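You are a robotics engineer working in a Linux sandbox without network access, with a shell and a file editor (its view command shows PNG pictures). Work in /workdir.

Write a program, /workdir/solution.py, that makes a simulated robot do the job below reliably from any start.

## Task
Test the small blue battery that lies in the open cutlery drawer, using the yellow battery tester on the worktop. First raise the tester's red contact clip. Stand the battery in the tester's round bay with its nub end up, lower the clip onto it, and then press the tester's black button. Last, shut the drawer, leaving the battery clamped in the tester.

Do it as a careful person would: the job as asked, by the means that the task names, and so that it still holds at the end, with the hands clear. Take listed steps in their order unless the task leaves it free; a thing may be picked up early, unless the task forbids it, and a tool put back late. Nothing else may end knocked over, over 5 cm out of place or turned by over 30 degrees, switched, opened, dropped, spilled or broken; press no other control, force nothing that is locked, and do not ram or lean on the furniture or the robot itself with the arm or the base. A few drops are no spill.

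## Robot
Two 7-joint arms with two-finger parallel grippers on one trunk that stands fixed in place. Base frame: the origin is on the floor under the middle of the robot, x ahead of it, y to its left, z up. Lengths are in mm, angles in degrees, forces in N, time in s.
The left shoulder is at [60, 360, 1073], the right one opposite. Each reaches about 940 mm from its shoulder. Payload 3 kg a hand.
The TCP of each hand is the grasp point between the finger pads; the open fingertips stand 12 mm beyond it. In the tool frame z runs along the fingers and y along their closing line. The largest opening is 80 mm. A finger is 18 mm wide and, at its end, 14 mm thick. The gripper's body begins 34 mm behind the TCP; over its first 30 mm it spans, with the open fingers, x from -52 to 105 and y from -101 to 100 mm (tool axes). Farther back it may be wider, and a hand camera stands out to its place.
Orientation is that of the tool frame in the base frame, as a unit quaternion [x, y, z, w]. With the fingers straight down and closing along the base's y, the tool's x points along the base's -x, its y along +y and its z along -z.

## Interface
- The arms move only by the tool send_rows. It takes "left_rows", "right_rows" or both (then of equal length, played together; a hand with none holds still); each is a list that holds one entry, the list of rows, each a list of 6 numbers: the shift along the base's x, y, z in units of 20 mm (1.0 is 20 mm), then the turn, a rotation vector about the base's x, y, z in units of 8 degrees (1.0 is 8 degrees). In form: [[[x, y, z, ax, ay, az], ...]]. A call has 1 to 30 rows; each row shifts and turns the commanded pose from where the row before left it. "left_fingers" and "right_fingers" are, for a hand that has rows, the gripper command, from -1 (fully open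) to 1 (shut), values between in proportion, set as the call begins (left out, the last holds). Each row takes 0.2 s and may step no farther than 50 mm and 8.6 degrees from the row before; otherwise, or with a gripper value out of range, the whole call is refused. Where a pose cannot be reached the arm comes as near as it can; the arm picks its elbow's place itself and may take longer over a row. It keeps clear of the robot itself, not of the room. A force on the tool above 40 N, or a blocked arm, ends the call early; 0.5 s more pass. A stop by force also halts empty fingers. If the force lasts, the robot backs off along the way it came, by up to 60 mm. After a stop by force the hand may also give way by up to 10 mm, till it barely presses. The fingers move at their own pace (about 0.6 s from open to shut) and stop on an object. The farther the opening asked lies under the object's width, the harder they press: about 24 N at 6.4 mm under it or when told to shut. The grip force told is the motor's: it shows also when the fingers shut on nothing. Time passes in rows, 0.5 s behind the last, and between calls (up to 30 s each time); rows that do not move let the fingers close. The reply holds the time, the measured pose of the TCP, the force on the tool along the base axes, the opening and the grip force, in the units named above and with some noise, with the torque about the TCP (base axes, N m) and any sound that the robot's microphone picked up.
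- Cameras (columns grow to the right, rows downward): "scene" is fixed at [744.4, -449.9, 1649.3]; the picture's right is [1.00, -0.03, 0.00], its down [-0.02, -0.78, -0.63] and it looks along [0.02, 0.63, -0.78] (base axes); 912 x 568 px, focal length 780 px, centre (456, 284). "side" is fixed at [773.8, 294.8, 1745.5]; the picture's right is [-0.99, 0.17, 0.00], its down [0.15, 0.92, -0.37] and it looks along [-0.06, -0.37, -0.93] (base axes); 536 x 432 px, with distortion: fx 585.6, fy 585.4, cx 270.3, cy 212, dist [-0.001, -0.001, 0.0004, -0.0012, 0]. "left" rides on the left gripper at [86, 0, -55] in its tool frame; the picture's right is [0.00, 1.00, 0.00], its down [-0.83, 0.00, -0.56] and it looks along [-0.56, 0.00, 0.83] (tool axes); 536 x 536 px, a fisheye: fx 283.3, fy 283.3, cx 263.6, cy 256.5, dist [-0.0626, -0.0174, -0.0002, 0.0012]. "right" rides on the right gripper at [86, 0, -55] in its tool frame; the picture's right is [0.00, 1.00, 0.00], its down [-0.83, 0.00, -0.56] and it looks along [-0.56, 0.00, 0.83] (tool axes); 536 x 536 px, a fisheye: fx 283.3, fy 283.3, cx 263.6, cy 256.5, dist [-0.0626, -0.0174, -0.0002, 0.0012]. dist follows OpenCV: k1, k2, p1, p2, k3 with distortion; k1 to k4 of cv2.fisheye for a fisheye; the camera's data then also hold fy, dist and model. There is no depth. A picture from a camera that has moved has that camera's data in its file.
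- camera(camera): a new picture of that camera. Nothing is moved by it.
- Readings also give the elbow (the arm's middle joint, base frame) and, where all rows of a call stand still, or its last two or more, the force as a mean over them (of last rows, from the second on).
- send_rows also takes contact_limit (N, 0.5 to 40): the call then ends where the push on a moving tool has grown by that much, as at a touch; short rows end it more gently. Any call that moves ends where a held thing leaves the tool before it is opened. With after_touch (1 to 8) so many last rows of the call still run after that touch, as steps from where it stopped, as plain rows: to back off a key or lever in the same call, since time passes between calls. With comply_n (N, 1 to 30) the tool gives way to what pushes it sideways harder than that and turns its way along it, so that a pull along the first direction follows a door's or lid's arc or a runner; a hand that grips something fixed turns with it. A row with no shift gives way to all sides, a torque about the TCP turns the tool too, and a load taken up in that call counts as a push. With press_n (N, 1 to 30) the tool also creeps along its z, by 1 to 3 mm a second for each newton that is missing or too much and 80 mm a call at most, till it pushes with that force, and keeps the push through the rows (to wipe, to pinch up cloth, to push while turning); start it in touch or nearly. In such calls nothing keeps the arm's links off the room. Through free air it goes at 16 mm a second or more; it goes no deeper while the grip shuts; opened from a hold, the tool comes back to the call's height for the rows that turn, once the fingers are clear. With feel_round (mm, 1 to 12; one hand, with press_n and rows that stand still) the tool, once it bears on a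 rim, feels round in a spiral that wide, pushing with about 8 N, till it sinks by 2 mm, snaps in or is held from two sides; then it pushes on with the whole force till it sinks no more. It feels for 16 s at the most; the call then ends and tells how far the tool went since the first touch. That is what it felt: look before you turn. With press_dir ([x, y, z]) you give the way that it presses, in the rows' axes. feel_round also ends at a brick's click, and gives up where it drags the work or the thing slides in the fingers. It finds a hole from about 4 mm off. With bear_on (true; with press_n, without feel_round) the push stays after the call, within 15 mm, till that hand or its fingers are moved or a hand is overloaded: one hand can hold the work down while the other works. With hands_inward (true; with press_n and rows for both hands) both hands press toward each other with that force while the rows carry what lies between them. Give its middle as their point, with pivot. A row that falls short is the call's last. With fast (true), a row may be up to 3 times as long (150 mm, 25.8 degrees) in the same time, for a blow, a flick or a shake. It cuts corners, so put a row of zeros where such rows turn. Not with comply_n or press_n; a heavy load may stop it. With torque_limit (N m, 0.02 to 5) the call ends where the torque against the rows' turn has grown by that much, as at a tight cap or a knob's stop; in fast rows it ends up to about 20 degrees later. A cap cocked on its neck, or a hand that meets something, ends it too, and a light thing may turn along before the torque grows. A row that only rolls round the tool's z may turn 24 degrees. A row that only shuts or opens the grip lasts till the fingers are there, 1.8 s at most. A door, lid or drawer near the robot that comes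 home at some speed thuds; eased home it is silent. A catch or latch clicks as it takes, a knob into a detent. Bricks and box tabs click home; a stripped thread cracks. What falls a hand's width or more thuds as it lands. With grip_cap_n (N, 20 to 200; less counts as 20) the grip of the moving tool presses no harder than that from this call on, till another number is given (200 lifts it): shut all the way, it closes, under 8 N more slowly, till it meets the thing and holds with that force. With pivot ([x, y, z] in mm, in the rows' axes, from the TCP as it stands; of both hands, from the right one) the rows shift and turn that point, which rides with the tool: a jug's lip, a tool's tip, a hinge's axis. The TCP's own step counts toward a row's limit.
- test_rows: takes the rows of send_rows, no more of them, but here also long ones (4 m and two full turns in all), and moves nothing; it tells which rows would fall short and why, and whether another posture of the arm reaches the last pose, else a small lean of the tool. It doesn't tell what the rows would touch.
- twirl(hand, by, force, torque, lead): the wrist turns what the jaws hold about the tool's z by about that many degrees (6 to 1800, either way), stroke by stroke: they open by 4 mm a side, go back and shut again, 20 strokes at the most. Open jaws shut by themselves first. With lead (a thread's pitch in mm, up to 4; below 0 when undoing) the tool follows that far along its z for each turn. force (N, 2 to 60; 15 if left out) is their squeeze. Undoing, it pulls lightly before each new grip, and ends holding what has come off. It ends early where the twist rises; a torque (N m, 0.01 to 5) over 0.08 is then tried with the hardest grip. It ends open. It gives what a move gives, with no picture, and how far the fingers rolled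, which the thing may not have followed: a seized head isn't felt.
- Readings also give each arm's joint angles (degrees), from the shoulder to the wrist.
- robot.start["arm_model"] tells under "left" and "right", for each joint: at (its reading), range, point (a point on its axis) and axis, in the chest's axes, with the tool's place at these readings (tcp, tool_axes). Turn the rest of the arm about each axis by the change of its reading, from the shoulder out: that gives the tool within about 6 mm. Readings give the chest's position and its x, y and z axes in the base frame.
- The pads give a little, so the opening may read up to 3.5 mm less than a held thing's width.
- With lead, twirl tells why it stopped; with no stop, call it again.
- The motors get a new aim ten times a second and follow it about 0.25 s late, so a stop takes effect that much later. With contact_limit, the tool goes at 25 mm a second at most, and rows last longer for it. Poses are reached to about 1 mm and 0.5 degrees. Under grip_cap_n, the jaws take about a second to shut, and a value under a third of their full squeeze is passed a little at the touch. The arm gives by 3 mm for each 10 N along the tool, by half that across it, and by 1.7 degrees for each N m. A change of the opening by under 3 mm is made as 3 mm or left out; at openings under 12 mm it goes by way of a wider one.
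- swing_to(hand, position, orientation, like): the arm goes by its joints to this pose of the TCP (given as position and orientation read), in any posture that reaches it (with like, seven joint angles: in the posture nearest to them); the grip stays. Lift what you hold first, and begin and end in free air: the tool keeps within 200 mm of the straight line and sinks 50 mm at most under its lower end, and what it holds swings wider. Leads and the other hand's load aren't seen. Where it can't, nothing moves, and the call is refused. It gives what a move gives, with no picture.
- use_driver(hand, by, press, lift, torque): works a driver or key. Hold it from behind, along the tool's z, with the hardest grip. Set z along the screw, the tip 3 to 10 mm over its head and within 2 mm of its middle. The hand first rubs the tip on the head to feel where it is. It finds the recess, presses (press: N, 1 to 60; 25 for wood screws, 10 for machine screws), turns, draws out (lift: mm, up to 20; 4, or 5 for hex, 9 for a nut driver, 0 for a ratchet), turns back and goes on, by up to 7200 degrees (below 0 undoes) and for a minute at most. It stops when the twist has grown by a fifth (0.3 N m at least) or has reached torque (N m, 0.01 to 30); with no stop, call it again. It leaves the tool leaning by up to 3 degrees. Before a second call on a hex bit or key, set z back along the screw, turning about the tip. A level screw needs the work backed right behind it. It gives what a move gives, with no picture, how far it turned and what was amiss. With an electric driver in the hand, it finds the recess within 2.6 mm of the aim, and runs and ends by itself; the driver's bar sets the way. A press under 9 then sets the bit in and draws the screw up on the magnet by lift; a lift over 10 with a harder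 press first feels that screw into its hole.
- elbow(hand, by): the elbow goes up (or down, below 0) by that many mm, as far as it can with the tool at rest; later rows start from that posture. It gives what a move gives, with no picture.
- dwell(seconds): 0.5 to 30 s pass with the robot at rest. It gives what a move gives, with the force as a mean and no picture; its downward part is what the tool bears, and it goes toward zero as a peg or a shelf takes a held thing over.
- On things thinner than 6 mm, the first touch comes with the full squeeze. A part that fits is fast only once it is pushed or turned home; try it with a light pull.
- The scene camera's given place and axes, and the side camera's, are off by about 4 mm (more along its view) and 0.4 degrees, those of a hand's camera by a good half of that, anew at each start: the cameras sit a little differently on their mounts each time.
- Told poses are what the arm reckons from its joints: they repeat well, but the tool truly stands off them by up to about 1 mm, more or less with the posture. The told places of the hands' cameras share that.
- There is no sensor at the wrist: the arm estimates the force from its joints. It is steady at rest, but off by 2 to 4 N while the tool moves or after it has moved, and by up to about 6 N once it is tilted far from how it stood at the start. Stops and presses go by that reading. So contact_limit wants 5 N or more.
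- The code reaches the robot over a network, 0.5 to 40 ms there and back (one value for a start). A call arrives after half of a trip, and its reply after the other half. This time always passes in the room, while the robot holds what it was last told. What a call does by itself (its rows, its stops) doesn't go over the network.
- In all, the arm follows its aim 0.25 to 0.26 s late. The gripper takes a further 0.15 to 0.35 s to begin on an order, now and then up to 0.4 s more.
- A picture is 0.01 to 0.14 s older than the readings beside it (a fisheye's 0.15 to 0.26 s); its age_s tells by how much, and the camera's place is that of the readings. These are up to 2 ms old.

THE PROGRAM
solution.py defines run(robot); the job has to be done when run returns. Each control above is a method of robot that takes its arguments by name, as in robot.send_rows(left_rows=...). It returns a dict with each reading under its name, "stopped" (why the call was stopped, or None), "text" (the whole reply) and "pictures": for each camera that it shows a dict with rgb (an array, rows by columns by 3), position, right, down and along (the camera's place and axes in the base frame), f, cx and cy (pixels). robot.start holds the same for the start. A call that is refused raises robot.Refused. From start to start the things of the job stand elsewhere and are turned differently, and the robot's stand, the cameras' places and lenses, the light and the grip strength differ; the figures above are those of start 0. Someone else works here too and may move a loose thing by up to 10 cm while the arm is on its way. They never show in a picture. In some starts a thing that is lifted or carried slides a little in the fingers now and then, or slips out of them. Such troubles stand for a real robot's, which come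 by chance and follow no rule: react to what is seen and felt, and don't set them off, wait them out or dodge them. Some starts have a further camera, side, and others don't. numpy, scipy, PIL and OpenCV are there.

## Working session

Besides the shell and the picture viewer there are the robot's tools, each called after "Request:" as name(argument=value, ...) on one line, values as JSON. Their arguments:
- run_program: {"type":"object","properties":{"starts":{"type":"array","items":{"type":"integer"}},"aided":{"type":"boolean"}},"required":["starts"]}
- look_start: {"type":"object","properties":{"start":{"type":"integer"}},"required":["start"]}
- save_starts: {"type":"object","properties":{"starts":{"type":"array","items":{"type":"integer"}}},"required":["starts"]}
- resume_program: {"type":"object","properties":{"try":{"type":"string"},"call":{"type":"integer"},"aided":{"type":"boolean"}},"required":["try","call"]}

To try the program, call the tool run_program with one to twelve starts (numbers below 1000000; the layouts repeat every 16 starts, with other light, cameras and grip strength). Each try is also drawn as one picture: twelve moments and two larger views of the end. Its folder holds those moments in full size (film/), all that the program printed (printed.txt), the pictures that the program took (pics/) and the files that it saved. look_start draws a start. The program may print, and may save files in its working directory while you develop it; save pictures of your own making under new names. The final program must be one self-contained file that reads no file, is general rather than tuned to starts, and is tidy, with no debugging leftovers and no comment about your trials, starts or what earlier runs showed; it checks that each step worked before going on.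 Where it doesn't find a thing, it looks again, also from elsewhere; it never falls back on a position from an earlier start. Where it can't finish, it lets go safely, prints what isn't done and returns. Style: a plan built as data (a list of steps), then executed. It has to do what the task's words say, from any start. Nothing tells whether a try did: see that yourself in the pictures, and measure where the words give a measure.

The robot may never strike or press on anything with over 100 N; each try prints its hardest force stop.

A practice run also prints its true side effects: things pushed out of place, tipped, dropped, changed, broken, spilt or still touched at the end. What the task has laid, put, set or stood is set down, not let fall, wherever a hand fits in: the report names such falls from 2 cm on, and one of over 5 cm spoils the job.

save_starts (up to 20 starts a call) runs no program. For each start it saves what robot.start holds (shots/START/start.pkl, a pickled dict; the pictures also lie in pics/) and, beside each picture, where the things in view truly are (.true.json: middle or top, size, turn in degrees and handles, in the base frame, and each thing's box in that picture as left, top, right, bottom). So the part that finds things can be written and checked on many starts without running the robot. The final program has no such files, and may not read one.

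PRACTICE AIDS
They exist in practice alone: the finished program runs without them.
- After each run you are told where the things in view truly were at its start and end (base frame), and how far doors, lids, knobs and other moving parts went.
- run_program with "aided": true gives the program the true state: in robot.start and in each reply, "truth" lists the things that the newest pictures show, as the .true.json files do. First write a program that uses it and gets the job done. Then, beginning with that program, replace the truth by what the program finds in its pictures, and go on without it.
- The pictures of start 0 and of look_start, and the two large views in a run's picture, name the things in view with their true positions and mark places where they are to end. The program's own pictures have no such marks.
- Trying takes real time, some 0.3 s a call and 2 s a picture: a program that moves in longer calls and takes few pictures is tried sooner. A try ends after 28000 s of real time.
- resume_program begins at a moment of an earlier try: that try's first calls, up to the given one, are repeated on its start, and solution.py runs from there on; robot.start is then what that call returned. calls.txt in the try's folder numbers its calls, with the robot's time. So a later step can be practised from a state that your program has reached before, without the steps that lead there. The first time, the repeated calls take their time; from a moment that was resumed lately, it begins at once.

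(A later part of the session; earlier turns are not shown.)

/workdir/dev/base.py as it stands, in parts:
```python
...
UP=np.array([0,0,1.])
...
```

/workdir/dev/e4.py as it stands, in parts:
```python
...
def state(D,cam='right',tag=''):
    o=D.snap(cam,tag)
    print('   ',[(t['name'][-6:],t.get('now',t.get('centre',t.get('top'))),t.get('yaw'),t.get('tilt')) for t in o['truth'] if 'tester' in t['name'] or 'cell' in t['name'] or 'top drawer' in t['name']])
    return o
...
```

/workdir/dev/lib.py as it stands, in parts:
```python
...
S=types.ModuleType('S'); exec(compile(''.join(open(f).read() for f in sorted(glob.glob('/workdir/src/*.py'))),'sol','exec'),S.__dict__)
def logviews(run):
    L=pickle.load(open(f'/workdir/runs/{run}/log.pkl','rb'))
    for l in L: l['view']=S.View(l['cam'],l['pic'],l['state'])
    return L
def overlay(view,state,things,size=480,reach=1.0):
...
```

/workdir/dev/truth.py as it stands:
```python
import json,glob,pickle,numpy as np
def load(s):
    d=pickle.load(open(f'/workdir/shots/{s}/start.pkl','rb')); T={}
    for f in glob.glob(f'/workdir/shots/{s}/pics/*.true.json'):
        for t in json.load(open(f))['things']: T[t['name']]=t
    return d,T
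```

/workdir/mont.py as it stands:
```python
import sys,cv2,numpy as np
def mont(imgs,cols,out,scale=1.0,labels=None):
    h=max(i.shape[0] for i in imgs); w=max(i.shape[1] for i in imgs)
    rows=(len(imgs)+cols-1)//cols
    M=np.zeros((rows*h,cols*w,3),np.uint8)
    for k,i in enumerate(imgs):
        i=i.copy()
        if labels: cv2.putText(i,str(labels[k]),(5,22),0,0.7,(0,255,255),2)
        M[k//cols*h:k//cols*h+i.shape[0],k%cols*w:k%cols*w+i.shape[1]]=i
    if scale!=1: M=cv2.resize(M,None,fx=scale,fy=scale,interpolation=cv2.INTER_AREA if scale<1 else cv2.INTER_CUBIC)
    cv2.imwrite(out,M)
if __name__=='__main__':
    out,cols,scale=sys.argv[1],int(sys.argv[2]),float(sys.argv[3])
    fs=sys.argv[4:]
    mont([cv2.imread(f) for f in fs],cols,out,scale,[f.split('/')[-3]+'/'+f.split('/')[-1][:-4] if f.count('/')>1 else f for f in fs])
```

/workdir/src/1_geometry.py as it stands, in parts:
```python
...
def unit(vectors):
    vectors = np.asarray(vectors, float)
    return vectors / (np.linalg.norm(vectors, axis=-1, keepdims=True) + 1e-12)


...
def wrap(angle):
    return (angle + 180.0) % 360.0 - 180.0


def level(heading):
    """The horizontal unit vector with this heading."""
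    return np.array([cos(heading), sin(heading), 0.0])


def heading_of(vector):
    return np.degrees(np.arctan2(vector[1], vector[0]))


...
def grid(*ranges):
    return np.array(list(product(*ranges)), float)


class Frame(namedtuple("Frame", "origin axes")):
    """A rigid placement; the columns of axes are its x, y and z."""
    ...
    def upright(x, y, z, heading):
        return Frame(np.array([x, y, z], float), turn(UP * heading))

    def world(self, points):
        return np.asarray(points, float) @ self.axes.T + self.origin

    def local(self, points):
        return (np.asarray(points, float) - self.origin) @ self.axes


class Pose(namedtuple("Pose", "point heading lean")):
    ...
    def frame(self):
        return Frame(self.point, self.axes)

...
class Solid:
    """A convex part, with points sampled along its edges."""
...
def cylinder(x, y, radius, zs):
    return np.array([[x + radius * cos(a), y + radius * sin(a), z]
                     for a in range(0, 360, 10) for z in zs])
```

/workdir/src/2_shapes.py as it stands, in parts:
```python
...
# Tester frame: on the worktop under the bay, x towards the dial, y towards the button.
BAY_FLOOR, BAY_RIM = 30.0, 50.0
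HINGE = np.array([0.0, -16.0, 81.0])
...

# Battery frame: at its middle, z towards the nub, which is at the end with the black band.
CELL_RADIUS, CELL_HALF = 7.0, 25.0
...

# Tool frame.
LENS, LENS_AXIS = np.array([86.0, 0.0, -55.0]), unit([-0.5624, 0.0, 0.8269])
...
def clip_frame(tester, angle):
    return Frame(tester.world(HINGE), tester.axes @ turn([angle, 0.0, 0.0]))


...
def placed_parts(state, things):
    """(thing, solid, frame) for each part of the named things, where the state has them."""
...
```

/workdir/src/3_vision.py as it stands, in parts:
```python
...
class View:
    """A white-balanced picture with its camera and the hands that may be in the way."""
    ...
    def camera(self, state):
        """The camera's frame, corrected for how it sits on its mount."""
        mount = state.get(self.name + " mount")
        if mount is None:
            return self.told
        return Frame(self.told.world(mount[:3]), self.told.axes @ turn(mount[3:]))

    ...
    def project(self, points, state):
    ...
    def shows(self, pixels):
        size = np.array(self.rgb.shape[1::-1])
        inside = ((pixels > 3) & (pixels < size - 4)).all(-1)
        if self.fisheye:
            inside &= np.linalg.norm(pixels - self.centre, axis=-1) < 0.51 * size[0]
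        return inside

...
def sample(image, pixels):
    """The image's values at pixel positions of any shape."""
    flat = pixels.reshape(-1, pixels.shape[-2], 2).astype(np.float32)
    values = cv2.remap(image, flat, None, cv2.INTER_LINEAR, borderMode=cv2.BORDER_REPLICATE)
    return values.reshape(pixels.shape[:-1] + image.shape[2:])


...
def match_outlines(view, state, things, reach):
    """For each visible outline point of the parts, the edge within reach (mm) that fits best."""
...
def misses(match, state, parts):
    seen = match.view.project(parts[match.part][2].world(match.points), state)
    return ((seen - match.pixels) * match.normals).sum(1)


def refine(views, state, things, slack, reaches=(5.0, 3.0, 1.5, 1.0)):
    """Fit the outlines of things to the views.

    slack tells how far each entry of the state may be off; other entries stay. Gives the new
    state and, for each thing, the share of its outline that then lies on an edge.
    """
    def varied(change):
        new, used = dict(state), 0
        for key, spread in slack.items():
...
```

View /workdir/v/a.png

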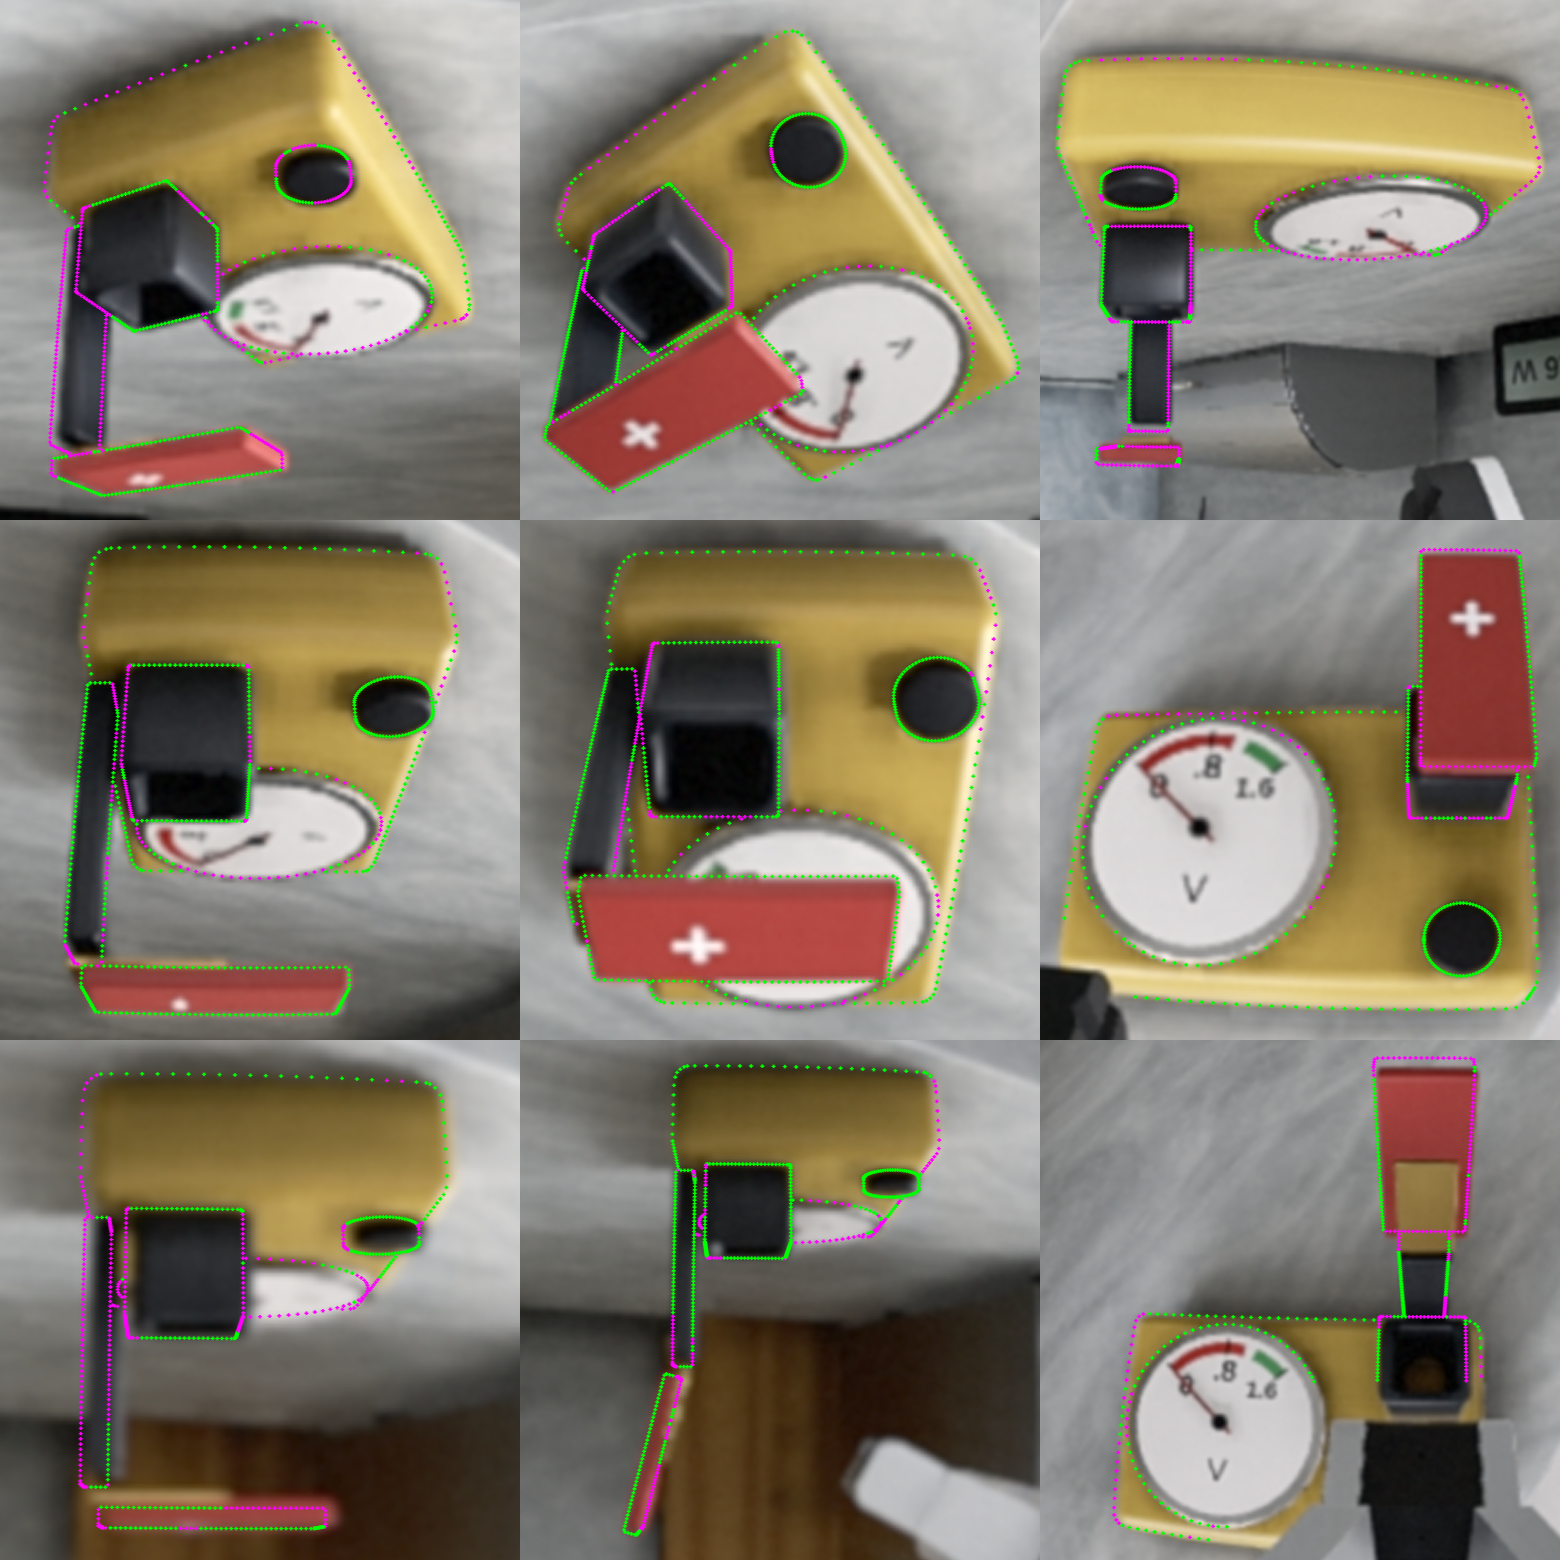

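```bash
cd /workdir/dev; cat > b3.py <<'E'
from lib import *
from scipy.optimize import least_squares
L=logviews('002_start3')[10:]+logviews('003_start3')
L=[l for l in L if l['cam'] in('left','right')]
def clip(l): 
    t=[t for t in l['truth'] if 'clip' in t['name']]; return t[0]['now'] if t else None
L=[l for i,l in enumerate(L) if i<14 or i in(17,20,22,23)]
st={'tester':np.array([805,26,910,30.]),'clip':np.array([0.]),'left mount':np.zeros(6),'right mount':np.zeros(6)}
m=np.array([2,2,2,.25,.25,.25])
B=np.array([[-17,93,-19.5,50.5,0,26],[28,88,-14.5,45.5,26,27.5],[-7.5,7.5,31.5,46.5,27,31],[-10.5,10.5,-10.5,10.5,26,47],[-5,5,-19,-14,26,78],[-9,9,0.5,42.5,1,5]],float)
def build(B):
    bx=lambda b,r=0:S.box(b[0:2],b[2:4],b[4:6],r)
    def cy(b):
        p=S.cylinder(0,0,1,b[4:6]); p[:,0]=p[:,0]*(b[1]-b[0])/2+(b[0]+b[1])/2; p[:,1]=p[:,1]*(b[3]-b[2])/2+(b[2]+b[3])/2; return p
    S.TESTER[:]=[S.Solid(bx(B[0],4),'yellow',3),S.Solid(cy(B[1]),'plain',3),S.Solid(cy(B[2]),'black',1),S.Solid(bx(B[3],.5),'black',1),S.Solid(bx(B[4]),'black',1)]
    S.CLIP=S.Solid(bx(B[5]),'red',1)
B0=B.copy(); n=len(L); M=np.zeros((n,6))
def stf(i,M): return {'tester':st['tester'],'clip':[clip(L[i])],L[i]['cam']+' mount':M[i]}
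for reach in (4,3,2,1.5,1,1,1):
    build(B)
    for i,l in enumerate(L):
        s,q=S.refine([l['view']],stf(i,M),['tester'],{l['cam']+' mount':m*2},reaches=(reach,)); M[i]=s[l['cam']+' mount']
    if reach>2: continue
    ms=[(i,mm) for i,l in enumerate(L) for mm in S.match_outlines(l['view'],stf(i,M),['tester'],reach)]
    def res(x):
        b=x[:36].reshape(6,6); Mx=x[36:].reshape(n,6); out=[]; P={i:S.placed_parts(stf(i,Mx),['tester']) for i in range(n)}
        for k,mm in ms:
            i=mm.part
            p=b[i,0::2]+(mm.points-B[i,0::2])/(B[i,1::2]-B[i,0::2])*(b[i,1::2]-b[i,0::2])
            out.append(S.misses(mm._replace(points=p),stf(k,Mx),P[k])*mm.weights)
        lf=np.array([l['cam']=='left' for l in L])
        return np.concatenate(out+[(x[:36]-B0.ravel())*.3]+[((Mx[g]-Mx[g].mean(0))/m*1.5).ravel() for g in (lf,~lf)]+[(Mx/m*.1).ravel()])
    x=least_squares(res,np.r_[B.ravel(),M.ravel()],loss='soft_l1',f_scale=.4*reach,max_nfev=5).x
    B=x[:36].reshape(6,6); M=x[36:].reshape(n,6)
print(B);print(M)
build(B)
mont([overlay(L[i]['view'],stf(i,M),['tester'],520) for i in (1,3,5,7,8,11,12,n-2,n-1)],3,'../v/a.png',.8)
E
time python3 b3.py
```

```text
[[-17.6   93.14 -19.38  51.13   0.53  25.82]
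 [ 27.26  88.91 -14.86  46.76  27.67  27.23]
 [ -8.46   7.25  32.3   47.8   26.97  30.85]
 [-11.72  10.88 -10.75  11.18  26.88  48.18]
 [ -5.85   5.38 -18.63 -14.21  27.    77.68]
 [ -9.37   8.41   0.95  42.94   1.79   5.22]]
[[ 3.56  1.23 -0.84 -0.11 -0.8  -0.24]
 [-0.02  4.42  0.24  0.41 -0.31 -0.41]
 [ 1.84  2.95  0.11 -0.02 -0.44 -0.37]
 [ 1.56  3.23  0.12 -0.   -0.34 -0.31]
 [-0.11  3.2   0.89 -0.01 -0.01 -0.46]
 [-0.41  4.73  1.76  0.08 -0.14 -0.29]
 [-0.03  3.72  2.14  0.28 -0.24 -0.38]
 [ 0.72  3.88  1.16  0.08 -0.11 -0.22]
 [ 1.73  3.53  0.24  0.07 -0.51 -0.37]
 [ 2.2   3.59  0.44  0.07 -0.52 -0.35]
 [ 0.11  2.04  0.16 -0.27  0.01  0.01]
 [ 0.83  2.52  0.37 -0.09 -0.2  -0.25]
 [-6.75 -2.84 -0.66 -0.45  1.31 -0.04]
 [-7.54 -2.59  0.27 -0.25  1.65  0.02]
 [-5.42 -3.35  0.37 -0.47  1.32  0.06]
 [-4.36 -3.25 -0.16 -0.51  1.2  -0.2 ]
 [-5.8  -3.33  0.23 -0.51  1.43  0.3 ]
 [ 0.57  0.03  0.7  -0.57 -0.37 -0.34]]
real	0m23.863s
user	0m27.952s
sys	0m0.315s
```

View /workdir/v/a.png

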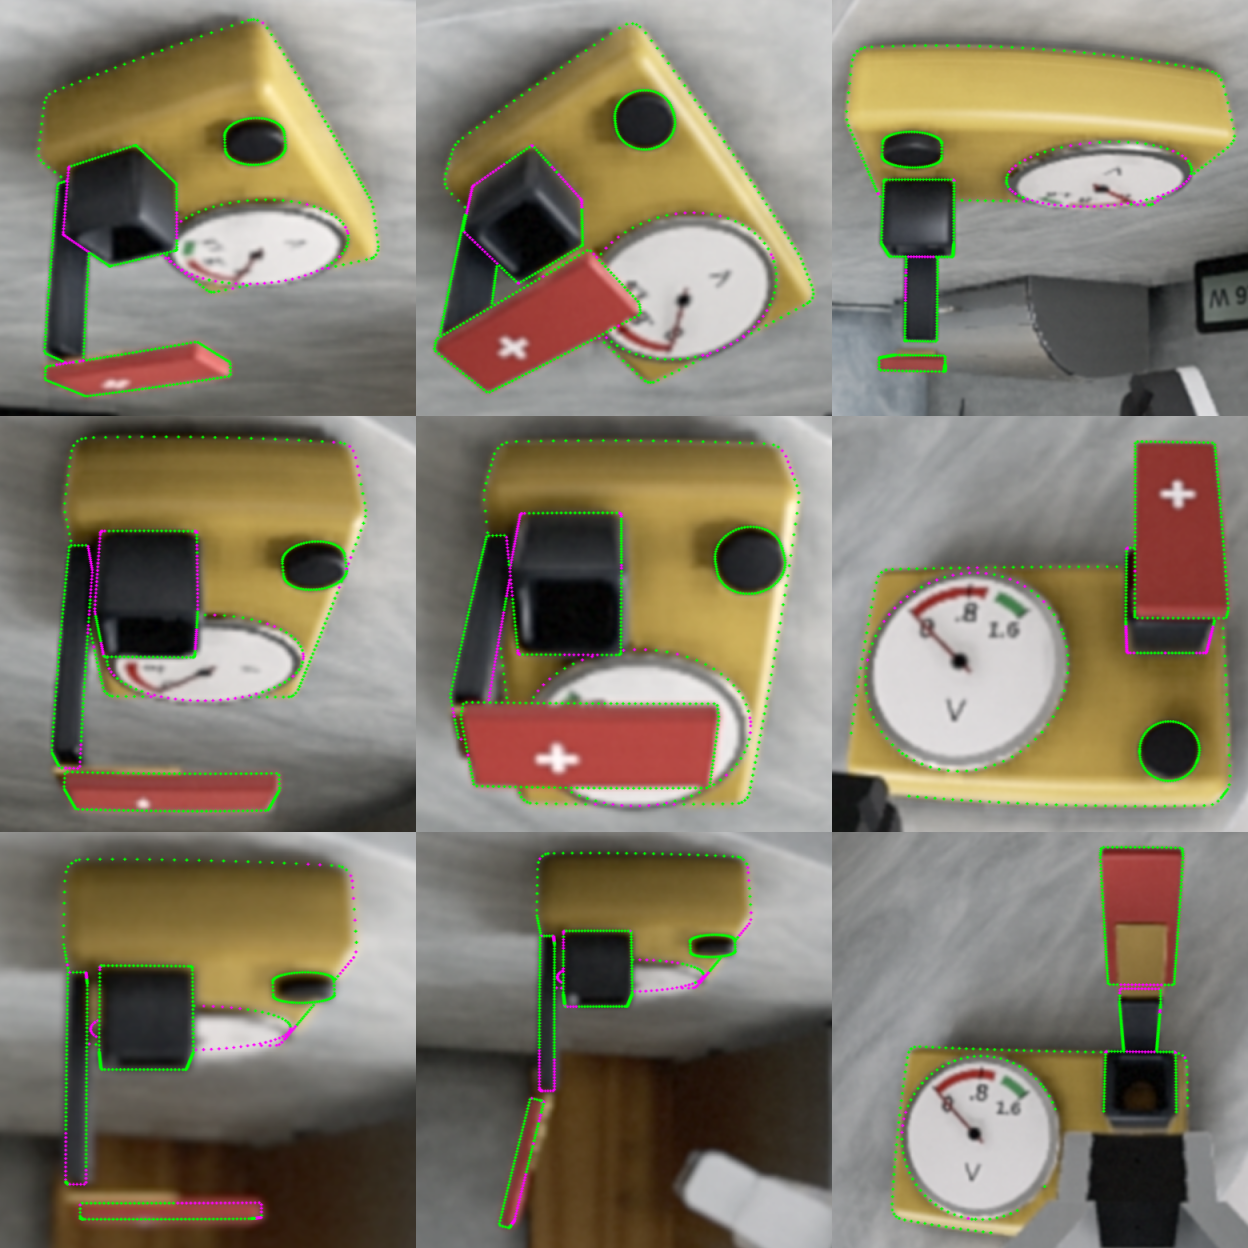

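```bash
cd /workdir/src; python3 - <<'E'
s=open('2_shapes.py').read()
a=s.index('BAY_FLOOR'); b=s.index('# Battery frame')
s=s[:a]+'''BAY_FLOOR, BAY_RIM = 30.0, 47.5
HINGE = np.array([0.0, -16.0, 81.0])
BUTTON = np.array([0.0, 39.5, 30.5])
DIAL = np.array([58.4, 15.8, 27.0])
TESTER = [Solid(box((-17, 93.3), (-19.8, 50.7), (0, 25.7), 4.0), "yellow", 3.0),
          Solid(cylinder(*DIAL[:2], 30.5, (26, DIAL[2])), "plain", 4.0),
          Solid(cylinder(*BUTTON[:2], 7.8, (26.3, BUTTON[2])), "black"),
          Solid(box((-11.1, 11.1), (-11.1, 11.1), (26, BAY_RIM), 1.5), "black", 1.5),
          Solid(box((-5.6, 5.6), (-18.8, -14.2), (26, 77)), "black")]
CLIP = Solid(box((-9, 9), (0.6, 42.6), (1.2, 4.7)), "red")

'''+s[b:]
s=s.replace('''# Tool frame.''','''# Drawer frame: over the middle of its front face at the worktop's height, x into the cupboard.
DRAWER_FLOOR = -132.0
FRONT_TOP, WALL_TOP = -45.0, -60.0
HANDLE = np.array([-31.0, 0.0, -102.0])
OVERHANG = 18.0

# Tool frame.''')
open('2_shapes.py','w').write(s)
E
cat > 4_finding.py <<'E'
# ------------------------------------------------------------------------------ finding things

def spots(views, state, colour, size, heights):
    """Places at the given heights, best first, where the views show a patch like this."""
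    patches = []
    for index, view in enumerate(views):
        mask = (view.maps[colour] > 0.5).astype(np.uint8)
        mask = cv2.morphologyEx(mask, cv2.MORPH_CLOSE, np.ones((3, 3), np.uint8))
        _, _, stats, centres = cv2.connectedComponentsWithStats(mask)
        patches += [(index, view.camera(state).origin, view.rays(centre, state),
                     np.sqrt(area) / view.focal[0])
                    for area, centre in zip(stats[1:, 4], centres[1:]) if area >= 12]
    if not patches:
        return []
    owners, eyes, rays, widths = (np.array(column) for column in zip(*patches))
    found = []
    for eye, ray in zip(eyes, rays):
        points = eye + ray * ((np.asarray(heights) - eye[2]) / ray[2])[:, None]
        distances = ((points[:, None] - eyes) * rays).sum(2)
        gaps = np.linalg.norm(np.cross(points[:, None] - eyes, rays), axis=2)
        sized = (widths * distances > 0.35 * size) & (widths * distances < 1.6 * size)
        votes = sized * np.exp(-(gaps / (0.4 * size)) ** 2)
        votes = sum(votes[:, owners == index].max(1) for index in set(owners))
        found.append((votes.max(), points[votes.argmax()]))
    kept = []
    for votes, point in sorted(found, key=lambda item: -item[0]):
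        if votes > 0.9 and all(np.linalg.norm(point - other) > 0.5 * size for other in kept):
            kept.append(point)
    return kept[:4]


def spread(places, probes):
    """Where probe points of an upright frame lie for each place (x, y, z, heading)."""
    c, s = cos(places[:, 3:]), sin(places[:, 3:])
    x, y, z = probes.T
    return places[:, None, :3] + np.stack([c * x - s * y, s * x + c * y, z + 0 * c], axis=2)


def tint(views, state, colour, points):
    """For each set of points, how much of a colour the views show there."""
    total = 0.0
    for view in views:
        pixels = view.project(points, state)
        total += (np.clip(sample(view.maps[colour], pixels), 0.0, 1.0) * view.shows(pixels)).mean(1)
    return total / len(views)


def search_tester(views, state, heights):
    """Rough places of the tester, best first."""
    ring = cylinder(0, 0, 1.0, (0,))[::4]
    dial = DIAL + 21.0 * ring
    casing = np.vstack([grid((-11, 18, 87), (20, 45), (25,)), grid((18, 30, 87), (-15,), (25,)),
                        grid((-15, 12, 38, 64, 91), (-18, 49), (12,))])
    around = np.vstack([grid((-10, 38, 86), (-32, 63), (12,)), grid((-29, 105), (-10, 40), (12,))])
    dark = np.vstack([BUTTON, [0, 0, 38], [0, 0, 45]])

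    def scores(places):
        return sum(weight * tint(views, state, colour, spread(places, probes))
                   for weight, colour, probes in
                   ((1.5, "yellow", casing), (-0.7, "yellow", around), (-0.7, "yellow", dial),
                    (0.4, "black", dark), (-0.4, "black", dial)))

    found = []
    for spot in spots(views, state, "yellow", 70.0, np.asarray(heights) + 18.0):
        shifts = range(-24, 25, 8)
        places = grid(shifts, shifts, (-18,), range(0, 360, 10)) + [*spot, 0]
        places[:, :3] = spread(places, -np.array([[38.0, 15.0, 0.0]]))[:, 0]
        best = places[scores(places).argmax()]
        shifts = range(-9, 10, 3)
        places = best + grid(shifts, shifts, range(-12, 13, 4) if len(heights) > 1 else (0,), shifts)
        found.append((scores(places).max(), places[scores(places).argmax()]))
    return [place for _, place in sorted(found, key=lambda item: -item[0])]


def search_clip(views, state):
    """The angle at which the clip covers the most red."""
    angles = np.arange(-2.0, 114.0, 2.0)
    tester = Frame.upright(*state["tester"])
    probes = grid((-7, 0, 7), range(10, 42, 5), (3,))
    points = np.array([clip_frame(tester, angle).world(probes) for angle in angles])
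    redness = tint(views, state, "red", points)
    return np.median(angles[redness >= 0.95 * redness.max()])


def search_cell(views, state, heights):
    """Rough (middle, direction of the nub) of the battery, best first."""
    nubs = [level(heading) * cos(rise) + UP * sin(rise) for rise in (0, -30, 30, -60, 60)
            for heading in range(0, 360, 30 if rise else 10)] + [UP, -UP]
    shifts = grid((-4, 0, 4), (-4, 0, 4), (0,))
    nubs, shifts = np.repeat(nubs, len(shifts), axis=0), np.tile(shifts, (len(nubs), 1))
    found = []
    for spot in spots(views, state, "blue", 21.0, heights):
        middles = spot + shifts + 6.5 * nubs
        scores = sum(weight * tint(views, state, colour,
                                   middles[:, None] + nubs[:, None] * np.array(steps)[:, None])
                     for weight, colour, steps in
                     ((1.0, "blue", (-22, -17, -10, -3, 4, 9)), (-0.4, "blue", (-32, 19)),
                      (0.5, "black", (16, 21)), (-0.3, "black", (-32, 32))))
        scores = scores - 0.1 * abs(nubs[:, 2]) - 0.002 * np.linalg.norm(shifts, axis=1)
        found.append((scores.max(), middles[scores.argmax()], nubs[scores.argmax()]))
    return [item[1:] for item in sorted(found, key=lambda item: -item[0])]


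def contrast(views, state, places, lines):
    """For each place, how clearly the views show straight level edges along its lines."""
    pieces = np.vstack([np.linspace(*line, 5) for line in lines])
    across = np.repeat([2.5 * unit(np.cross(np.subtract(*line), UP)) for line in lines], 5, axis=0)
    sides = [spread(places, pieces + side * across) for side in (-1, 1)]
    total = 0.0
    for view in views:
        first, second = (view.project(points, state) for points in sides)
        step = sample(view.maps["black"], first) - sample(view.maps["black"], second)
        step = np.clip(step / 0.2, -1.0, 1.0) * view.shows(first)
        total += abs(step.reshape(len(places), -1, 5).mean(2)).mean(1)
    return total / len(views)


def lines_across(x, z, half):
    ends = np.linspace(-half, half, round(half / 40) + 1)
    return [((x, a, z), (x, b, z)) for a, b in zip(ends, ends[1:])]


FRONT_LINES = (lines_across(0, FRONT_TOP, 235) + lines_across(19, FRONT_TOP, 235)
               + lines_across(HANDLE[0] - 6, HANDLE[2], 90))
SIDE_LINES = ([((2, y, FRONT_TOP), (17, y, FRONT_TOP)) for y in (-240, 240)] * 2
              + [((x, y, WALL_TOP), (x + 70, y, WALL_TOP))
                 for x in (40, 110) for y in (-206, -198, 198, 206)])


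def search_drawer(views, state):
    """The open drawer's place, how far it stands out from the worktop, and how clear it was."""
    x, y, z, _ = state["tester"]
    places = grid(np.arange(x - 550, x - 120, 3.0), (y / 2,), (z,), range(-12, 13, 2))
    found = []
    for place in places[np.argsort(-contrast(views, state, places, FRONT_LINES))[:6]]:
        row = place + np.outer(np.arange(-200, 201, 3), [*level(place[3] + 90), 0])
        scores = contrast(views, state, row, FRONT_LINES + SIDE_LINES)
        found.append((scores.max(), row[scores.argmax()]))
    places = max(found, key=lambda item: item[0])[1] + grid(
        range(-4, 5), range(-4, 5), (0,), np.arange(-1.5, 1.6, 0.5))
    scores = contrast(views, state, places, FRONT_LINES + SIDE_LINES)
    drawer = places[scores.argmax()]
    depths = np.arange(120.0, Frame.upright(*drawer).local([x, y, z])[0] - 10.0)
    row = drawer + np.outer(depths, [*level(drawer[3]), 0])
    edges = contrast(views, state, row, lines_across(0, 0, 320))
    return drawer, depths[edges.argmax()], min(scores.max(), edges.max())


E
cd ../dev; cat > f1.py <<'E'
from lib import *
from truth import load
import time
for s in range(16):
    d,T=load(s); t=time.time()
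    V=[S.View(k,p,d) for k,p in d['pictures'].items() if k!='side' or s%2==0]
    st={}
    c=S.search_tester(V,st,np.arange(700,1100,5.)); t1=time.time()
    tt=np.array([*T['battery tester bay']['top'],30.]); tt[2]-=30
    st['tester']=c[0]; cl=S.search_clip(V,st); e0=c[0]-tt
    st['tester']=tt
    dr,dep,q=S.search_drawer(V,st); t2=time.time()
    D=T['galley top drawer']['centre']
    cs=S.search_cell(V,st,np.arange(783,1000,4.)); t3=time.time()
    C=T.get('alkaline cell')
    print(s,len(c),e0,cl,'| dr',dr-[D[0]-200,D[1],910,0],dep,round(q,2),'| cell',len(cs),cs and cs[0][0]-C['centre'],cs and round(S.wrap(S.heading_of(cs[0][1])-C['yaw'])),cs and round(cs[0][1][2],1),np.round([t1-t,t2-t1,t3-t2],1))
E
python3 f1.py
```

```text
0 4 [ 5.38 -7.23 -8.    9.  ] 12.0 | dr [ 4. -1.  0.  0.] 271.0 0.4 | cell 2 [-3.71  1.89  2.  ] -2 0.0 [0.7 0.2 0. ]
1 4 [  6.1    7.46 -12.     0.  ] 10.0 | dr [ 4.  -4.5  0.  -0.5] 274.0 0.46 | cell 3 [-0.24 -0.42  6.  ] -4 0.0 [0.5 0.1 0. ]
2 4 [ 5.04 -3.63 -8.    7.  ] 6.0 | dr [ 4.  -5.   0.   0.5] 273.0 0.43 | cell 3 [-1.12 -2.18  6.  ] 5 0.0 [0.6 0.2 0. ]
3 4 [ 3.53 -1.77 -8.    0.  ] 10.0 | dr [1. 1. 0. 0.] 276.0 0.46 | cell 1 [-0.4  -2.58 -2.  ] 1 0.0 [0.5 0.1 0. ]
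4 4 [  0.76  -1.46 -13.     0.  ] 27.0 | dr [0. 1. 0. 0.] 276.0 0.41 | cell 1 [-4.54  0.02 -2.  ] -4 0.0 [0.6 0.2 0. ]
5 3 [ 3.14 -0.24 -3.    3.  ] 4.0 | dr [3. 2. 0. 0.] 276.0 0.48 | cell 1 [ 1.18  2.96 -2.  ] 9 0.0 [0.4 0.1 0. ]
6 4 [ 11.36  -9.48 -13.    10.  ] 5.0 | dr [0. 3. 0. 0.] 248.0 0.34 | cell 1 [-2.5   0.82  2.  ] 5 0.0 [0.6 0.2 0. ]
7 4 [ 14.08  -3.19 -13.    11.  ] 5.0 | dr [ 1.  -4.5  0.   0. ] 280.0 0.42 | cell 1 [ 0.96 -1.33  2.  ] 1 0.0 [0.5 0.1 0. ]
8 4 [ 0.41 -0.62 -2.    0.  ] 3.0 | dr [1.  2.5 0.  0. ] 278.0 0.52 | cell 1 [1.23 0.48 2.  ] 7 0.0 [0.6 0.2 0. ]
9 4 [-1.25 -3.62  2.    3.  ] 2.0 | dr [ 2. -1.  0.  0.] 274.0 0.51 | cell 2 [-3.18 -2.83  2.  ] -6 0.0 [0.5 0.1 0. ]
10 4 [-3.22 -4.87  2.    0.  ] 0.0 | dr [ 1.  -4.5  0.   0. ] 245.0 0.35 | cell 2 [-3.92 -4.89  2.  ] -6 0.0 [0.6 0.2 0. ]
11 4 [ 12.64 -12.95 -12.     1.  ] 3.0 | dr [-2.  -4.5  0.   0. ] 277.0 0.48 | cell 1 [-1.07 -5.09 -2.  ] -1 0.0 [0.5 0.1 0. ]
12 4 [  8.01  -8.62 -13.     3.  ] 7.0 | dr [-2. -6.  0.  0.] 279.0 0.32 | cell 2 [-4.62 -0.08  6.  ] 17 0.0 [0.6 0.2 0. ]
13 4 [  1.36  -3.24 -18.    -3.  ] 10.0 | dr [ 2.  -0.5  0.   0. ] 241.0 0.52 | cell 1 [ 2.74  3.77 -2.  ] 0 0.0 [0.5 0.1 0. ]
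14 4 [ 0.79 -8.11 -3.    0.  ] 12.0 | dr [ 1. -5.  0.  0.] 278.0 0.39 | cell 1 [ 0.25 -2.91  6.  ] 5 0.0 [0.6 0.2 0. ]
15 3 [ -6.09   0.9   -8.   -11.  ] 8.0 | dr [-1.  1.  0.  0.] 278.0 0.48 | cell 4 [-2.96  1.88 -2.  ] 1 0.0 [0.4 0.1 0. ]
```

```bash
cd /workdir/dev; cat > f2.py <<'E'
from lib import *
from truth import load
import time
m=[1.5,1.5,1.5,.2,.2,.2]
for s in range(16):
    d,T=load(s); t=time.time()
    V=[S.View(k,p,d) for k,p in d['pictures'].items() if k!='side' or s%2==0]
    st={v.name+' mount':np.zeros(6) for v in V}
    c=S.search_tester(V,st,np.arange(700,1100,5.)); t1=time.time()
    tt=np.array([*T['battery tester bay']['top'],30.]); tt[2]-=30
    out=[]
    for p in c[:3]:
        st['tester']=p; st['clip']=np.array([S.search_clip(V,st)])
        s2,q=S.refine(V,st,['tester'],{'tester':[10,10,10,10],'clip':[10],**{v.name+' mount':m for v in V}},(12,8,5,3))
        out.append((s2['tester']-tt,s2['clip'].round(),round(q['tester'],2),round(q['clip'],2)))
    print(s,*out[0],[(o[2],o[3],int(np.linalg.norm(o[0][:3]))) for o in out[1:]],round(time.time()-t,1))
E
python3 f2.py | sed 's/np.float64//g'
```

```text
0 [  7.95  -0.98 -10.5    0.09] [1.] 0.81 0.88 [((0.06), (0.0), 590), ((0.05), (0.0), 540)] 2.4
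1 [ 5.68  4.7  -7.33 -0.28] [0.] 0.81 0.97 [((0.05), (0.39), 860), ((0.1), (0.2), 781)] 2.2
2 [ 1.38 -3.23 -4.57  0.22] [0.] 0.79 0.9 [((0.62), (0.66), 19), ((0.0), (0.0), 389)] 3.3
3 [  2.    -1.34 -12.8    0.12] [1.] 0.77 0.96 [((0.0), 0.0, 635), (0.0, 0.0, 656)] 1.1
4 [ 6.55 -5.85 -7.65 -0.16] [-0.] 0.88 0.93 [((0.26), (0.16), 63), ((0.1), (0.12), 260)] 2.7
5 [ 9.27 -2.43 -8.21 -0.26] [-1.] 0.81 0.96 [((0.21), 0.0, 599), ((0.06), 0.0, 583)] 1.0
6 [  4.27 -10.13 -10.55  -0.07] [0.] 0.87 0.86 [((0.17), 0.0, 496), ((0.1), 0.0, 640)] 1.7
7 [  4.29   0.29 -11.89   0.3 ] [1.] 0.8 0.95 [((0.04), (0.0), 398), ((0.05), (0.0), 532)] 1.5
8 [ 3.43  2.38 -7.76 -0.14] [-1.] 0.79 0.96 [((0.79), (0.96), 8), ((0.11), (0.43), 553)] 2.4
9 [  7.66   2.2  -10.22   0.17] [-0.] 0.77 0.96 [((0.77), (0.96), 13), ((0.12), (0.0), 255)] 1.8
10 [  6.2  -13.22  -8.14  -0.27] [0.] 0.85 0.9 [((0.31), (0.33), 95), ((0.11), (0.05), 86)] 2.9
11 [  2.54 -10.92  -5.8   -0.21] [-1.] 0.82 0.99 [((0.07), (0.0), 651), ((0.0), 0.0, 1504)] 1.5
12 [  3.77 -10.63  -6.4    0.26] [0.] 0.69 0.83 [((0.17), (0.61), 19), ((0.04), (0.0), 387)] 2.8
13 [  5.48  -5.94 -11.92  -0.62] [2.] 0.67 0.75 [((0.21), (0.13), 208), ((0.1), (0.0), 292)] 2.1
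14 [  4.67 -12.85  -5.3    0.13] [0.] 0.82 0.97 [((0.06), (0.0), 469), ((0.08), 0.0, 555)] 2.2
15 [ 4.09 -4.18 -8.14  0.16] [-1.] 0.81 0.96 [((0.01), 0.0, 425), ((0.07), 0.0, 392)] 1.6
```

```bash
cd /workdir/src; python3 - <<'E'
s=open('3_vision.py').read()
a=s.index('def refine(')
s=s[:a]+'''def refine(views, state, things, slack, reaches=(6.0, 4.0, 2.5, 1.5, 1.0)):
    """Fit the outlines of things to the views.

    slack tells how far each entry of the state may be off; other entries stay. Gives the new
    state and, for each thing, the share of its outline that then lies on an edge.
    """
    def varied(change):
        new, used = dict(state), 0
        for key, leeway in slack.items():
            new[key] = state[key] + change[used:used + len(state[key])] * leeway
            used += len(state[key])
        return new

    def errors(change):
        new = varied(change)
        parts = placed_parts(new, things)
        return np.concatenate([misses(match, new, parts) for match in matches])

    change = np.zeros(sum(len(state[key]) for key in slack))
    shares = dict.fromkeys(("tester", "clip", "cell"), 0.0)
    for reach in reaches:
        matches = [match for view in views
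                   for match in match_outlines(view, varied(change), things, reach)]
        if not matches:
            return state, shares
        owners = np.repeat(range(len(matches)), [len(match.points) for match in matches])
        trust = np.concatenate([match.weights for match in matches])
        now = errors(change)
        slopes = [(errors(change + 0.01 * step) - now) / 0.01 for step in np.eye(len(change))]
        # Blur makes each outline seem a little wider or narrower; that is solved for too.
        system = np.column_stack(slopes + [0.3 * np.eye(len(matches))[owners]])
        now -= system[:, :len(change)] @ change
        solution = np.concatenate([change, np.zeros(len(matches))])
        for _ in range(6):
            weights = 0.2 * trust / (1.0 + ((now + system @ solution) / (0.5 * reach)) ** 2)
            normal = system.T @ (system * weights[:, None]) + np.eye(len(solution))
            solution = -np.linalg.solve(normal, system.T @ (now * weights))
        change = solution[:len(change)]
    good = (abs(errors(change)) < 1.0) & (trust > 0.2)
    names = np.array([placed_parts(state, things)[match.part][0] for match in matches])[owners]
    return varied(change), {name: good[names == name].sum() / max((names == name).sum(), 15)
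                            for name in shares}


'''
open('3_vision.py','w').write(s)
s=open('1_geometry.py').read()
s=s.replace("from scipy.optimize import least_squares\n","")
open('1_geometry.py','w').write(s)
E
cd ../dev; python3 f2.py | sed 's/np.float64//g'
```

```text
0 [ 0.82  0.14 -5.43  0.12] [-1.] 0.83 0.97 [((0.06), (0.0), 594), ((0.05), (0.0), 522)] 1.1
1 [ 3.07 -2.01 -4.73 -0.25] [-1.] 0.78 0.98 [((0.01), (0.23), 871), ((0.1), (0.05), 794)] 0.9
2 [ 0.24 -1.13 -3.61  0.25] [-1.] 0.76 0.91 [((0.74), (0.91), 3), ((0.0), (0.0), 397)] 1.2
3 [ 0.48 -1.75 -3.28  0.49] [-1.] 0.76 0.92 [((0.0), (0.0), 635), (0.0, 0.0, 656)] 0.7
4 [ 0.41 -1.4  -5.41 -0.22] [0.] 0.86 0.91 [((0.22), (0.1), 32), ((0.07), (0.06), 274)] 1.1
5 [ 3.85 -0.38 -4.72 -0.37] [-2.] 0.75 0.95 [((0.32), (0.0), 613), ((0.19), (0.0), 582)] 0.6
6 [ 1.6  -2.51 -5.9   0.  ] [-1.] 0.86 0.89 [((0.15), (0.0), 495), ((0.09), (0.0), 643)] 1.0
7 [ 3.14 -1.83 -5.04  0.51] [-1.] 0.76 0.95 [((0.02), (0.0), 405), ((0.03), (0.0), 524)] 0.8
8 [ 0.9   0.53 -3.01 -0.17] [-1.] 0.77 0.94 [((0.77), (0.95), 3), ((0.04), (0.0), 569)] 1.1
9 [ 0.44 -1.29 -2.85  0.28] [-1.] 0.73 0.92 [((0.73), (0.92), 3), ((0.1), (0.0), 258)] 0.9
10 [ 0.61 -5.93 -2.84 -0.02] [-1.] 0.81 0.9 [((0.18), (0.17), 82), ((0.11), (0.12), 119)] 1.2
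11 [ 1.7  -6.42 -4.25 -0.12] [-1.] 0.74 0.97 [((0.05), (0.0), 584), ((0.0), (0.0), 1504)] 0.8
12 [ 0.32 -4.78 -4.89  0.2 ] [-0.] 0.68 0.82 [((0.14), (0.44), 19), ((0.04), (0.0), 380)] 1.1
13 [  4.15  -1.53 -13.95  -0.13] [1.] 0.66 0.74 [((0.17), (0.04), 112), ((0.05), (0.0), 338)] 0.8
14 [-0.23 -2.86 -1.06 -0.01] [-1.] 0.79 0.92 [((0.02), (0.0), 480), ((0.09), (0.0), 558)] 1.0
15 [ 0.24 -0.23 -4.7  -0.14] [-1.] 0.81 0.96 [((0.01), (0.0), 424), ((0.08), (0.0), 403)] 0.7
```

```bash
cd /workdir/dev; python3 - <<'E'
from truth import load
d,T=load(3)
for h in('left','right'):
    for k,v in d['arm_model'][h].items(): print(h,k,v)
print([k for k in d if k!='pictures'])
for s in range(16):
    d,T=load(s); print(d['left_position'],d['right_position'],end=' ')
E
grep -n "left t\|path\|STOP" ../runs/005_start3/printed.txt | cut -c1-260 | head -12; grep -n "^left t" ../runs/003_start3/printed.txt | cut -c1-200 | head -5
```

```text
left at [2.5, 1.53, 4.34, 102.51, -0.12, 75.95, 6.87]
left range [[-164.0, 164.0], [-99.0, 99.0], [-164.0, 164.0], [6.0, 174.0], [-164.0, 164.0], [-33.0, 179.0], [-209.0, 119.0]]
left point [[60.0, 360.0, 0.0], [60.0, 360.0, 0.0], [68.4, 359.6, 315.9], [150.3, 349.8, 313.7], [540.1, 303.0, 300.6], [540.1, 303.0, 300.6], [627.5, 292.5, 193.7]]
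left axis [[0.0, 0.0, -1.0], [0.0437, 0.999, 0.0], [-0.0266, 0.0012, -0.9996], [0.1191, 0.9929, -0.002], [-0.9632, 0.116, 0.2424], [0.1196, 0.9928, 0.0], [-0.0003, 0.0001, 1.0]]
left slides [False, False, False, False, False, False, False]
left tcp [627.5, 292.5, 93.7]
left tool_axes [[-1.0, -0.0001, -0.0003], [-0.0001, 1.0, -0.0001], [0.0003, -0.0001, -1.0]]
right at [6.71, -16.07, 8.24, 108.32, 2.29, 87.6, 14.52]
right range [[-164.0, 164.0], [-99.0, 99.0], [-164.0, 164.0], [6.0, 174.0], [-164.0, 164.0], [-33.0, 179.0], [-209.0, 119.0]]
right point [[60.0, -360.0, 0.0], [60.0, -360.0, 0.0], [-26.9, -370.2, 303.7], [49.7, -349.3, 326.3], [423.6, -249.0, 392.5], [423.6, -249.0, 392.5], [508.8, -226.9, 285.4]]
right axis [[0.0, 0.0, 1.0], [-0.1169, 0.9931, 0.0], [-0.2748, -0.0323, 0.9609], [-0.2524, 0.9668, -0.0397], [0.9671, 0.2508, -0.0421], [-0.251, 0.968, 0.0003], [-0.0003, 0.0002, -1.0]]
right slides [False, False, False, False, False, False, False]
right tcp [508.7, -226.8, 185.4]
right tool_axes [[-1.0, -0.0003, 0.0003], [-0.0003, 1.0, 0.0002], [-0.0003, 0.0002, -1.0]]
['stopped', 'text', 'time_s', 'left_position', 'left_orientation', 'left_force', 'left_ft_torque', 'left_width', 'left_grasp_force', 'left_joint angles', 'left_elbow', 'right_position', 'right_orientation', 'right_force', 'right_ft_torque', 'right_width', 'right_grasp_force', 'right_joint angles', 'right_elbow', 'chest position', 'chest axes', 'arm_model']
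[589.1, 276.7, 1157.4] [640.6, -252.8, 1181.9] [554.1, 190.4, 1246.6] [622.2, -220.7, 1175.1] [610.9, 248.5, 1230.4] [579.5, -184.4, 1193.2] [627.6, 292.2, 1166.7] [508.7, -227.0, 1258.5] [523.5, 281.0, 1157.2] [652.7, -251.2, 1210.1] [501.6, 185.4, 1193.6] [526.9, -196.2, 1207.4] [552.5, 233.3, 1191.9] [538.1, -192.2, 1191.5] [577.0, 304.1, 1219.9] [587.5, -140.8, 1195.6] [558.5, 318.8, 1255.9] [484.7, -181.6, 1238.2] [509.4, 224.7, 1211.0] [538.0, -138.4, 1260.5] [520.0, 271.5, 1215.8] [599.2, -194.9, 1170.7] [613.9, 288.3, 1243.2] [587.1, -237.2, 1210.1] [494.9, 181.4, 1252.1] [607.6, -325.6, 1183.7] [472.7, 201.8, 1214.7] [479.7, -213.7, 1160.8] [533.7, 317.8, 1191.3] [644.0, -267.4, 1166.8] [499.4, 241.9, 1217.5] [545.5, -243.1, 1263.5] 2:left t 28.7 at [ 784.4   61.8 1098.5] err [-0.5 -0.2 -0.3] 0.28 F [-0.1, -0.3, 0.0] w 0.0 28.0 J [6.6, 27.3, 15.4, 91.8, 69.9, 31.4, 84.5]
3:path None [ 643.5  -24.3 1002.4] [66.5 41.7 47.4] [2.3, -0.4, 2.0] 0.0 [17.8, 68.9, 18.3, 24.4, 21.2, 116.1, 58.6] []
5:left t 34.8 at [576.4 -65.3 824.4] err [-0.6  0.7 -0.6] 0.32 F [3.0, -0.3, 2.9] w 30.0 0.0 J [22.1, 58.6, 11.1, 67.8, 27.3, 84.4, 44.8]
7:left t 35.5 at [577.6 -66.3 800.3] err [ 0.6 -0.3  1.3] 0.15 F [1.9, 0.2, 2.3] w 30.0 0.1 J [22.4, 61.6, 11.0, 65.9, 27.1, 83.4, 44.2]
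8:STOP stopped in row 10 (left hand): the force on the tool changed by as much as was asked; the commanded pose now lies on the row's line, as far along as the tool got
9:left t 38.1 at [578.2 -65.9 793.2] err [1.2 0.1 8.2] 0.25 F [2.4, 0.1, 2.9] w 30.0 0.1 J [22.5, 62.6, 10.9, 65.3, 26.9, 83.2, 44.1]
31:left t 38.8 at [577.2 -65.9 794.1] err [-1.   0.  -0.1] 0.2 F [2.6, -0.8, 2.1] w 30.0 0.0 J [22.5, 62.2, 11.0, 65.8, 27.0, 82.9, 44.0]
34:left t 41.9 at [577.1 -65.7 818.6] err [ 0.   0.3 -0.5] 0.2 F [2.1, 0.6, 1.3] w 12.9 35.9 J [22.2, 59.4, 11.1, 67.3, 27.1, 84.1, 44.8]
35:left t 43.2 at [635.  -50.3 895. ] err [ 0.  -0.3  0.9] 0.13 F [2.1, -0.1, 2.1] w 12.9 35.4 J [20.7, 68.2, 11.5, 40.0, 25.2, 102.0, 51.2]
45:    path(D,h,[(p0+(p1-p0)*t,tool(a[0]+(b[0]-a[0])*t,a[1]+(b[1]-a[1])*t)) for t in np.linspace(0,1,n+1)[1:]])
47:  File "solution.py", line 47, in path
3:left t 5.4 at [ 749.5  120.8 1060.3] err [-0.5  -0.46  0.3 ] 0.12 F [0.3, 0.3, 1.5] w 0.0 27.7 J [7.9, 43.6, 6.2, 57.4, 24.3, 89.1, 70.1]
4:left t 7.9 at [769.6  88.2 988.8] err [-0.4   1.58 -1.2 ] 0.28 F [-1.4, -0.7, 2.1] w 0.0 28.0 J [2.2, 32.6, 18.7, 97.4, 83.0, 28.9, 65.0]
5:left t 9.4 at [783.2  63.8 979.5] err [-0.29  0.54  0.9 ] 0.16 F [-0.2, 0.1, 1.5] w 0.0 28.1 J [4.7, 36.8, 18.5, 92.3, 81.2, 27.2, 67.0]
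6:left t 10.1 at [790.5  50.4 979.1] err [-0.49  0.13  0.5 ] 0.18 F [0.9, -1.0, 0.6] w 0.0 28.5 J [6.3, 38.7, 18.1, 89.4, 79.6, 26.4, 69.2]
12:left t 15.1 at [790.4  51.  995.4] err [ 0.11 -0.48  0.81] 0.2 F [0.1, -0.9, 1.2] w 0.0 27.9 J [6.4, 37.1, 17.9, 89.8, 78.4, 26.9, 71.1]
```

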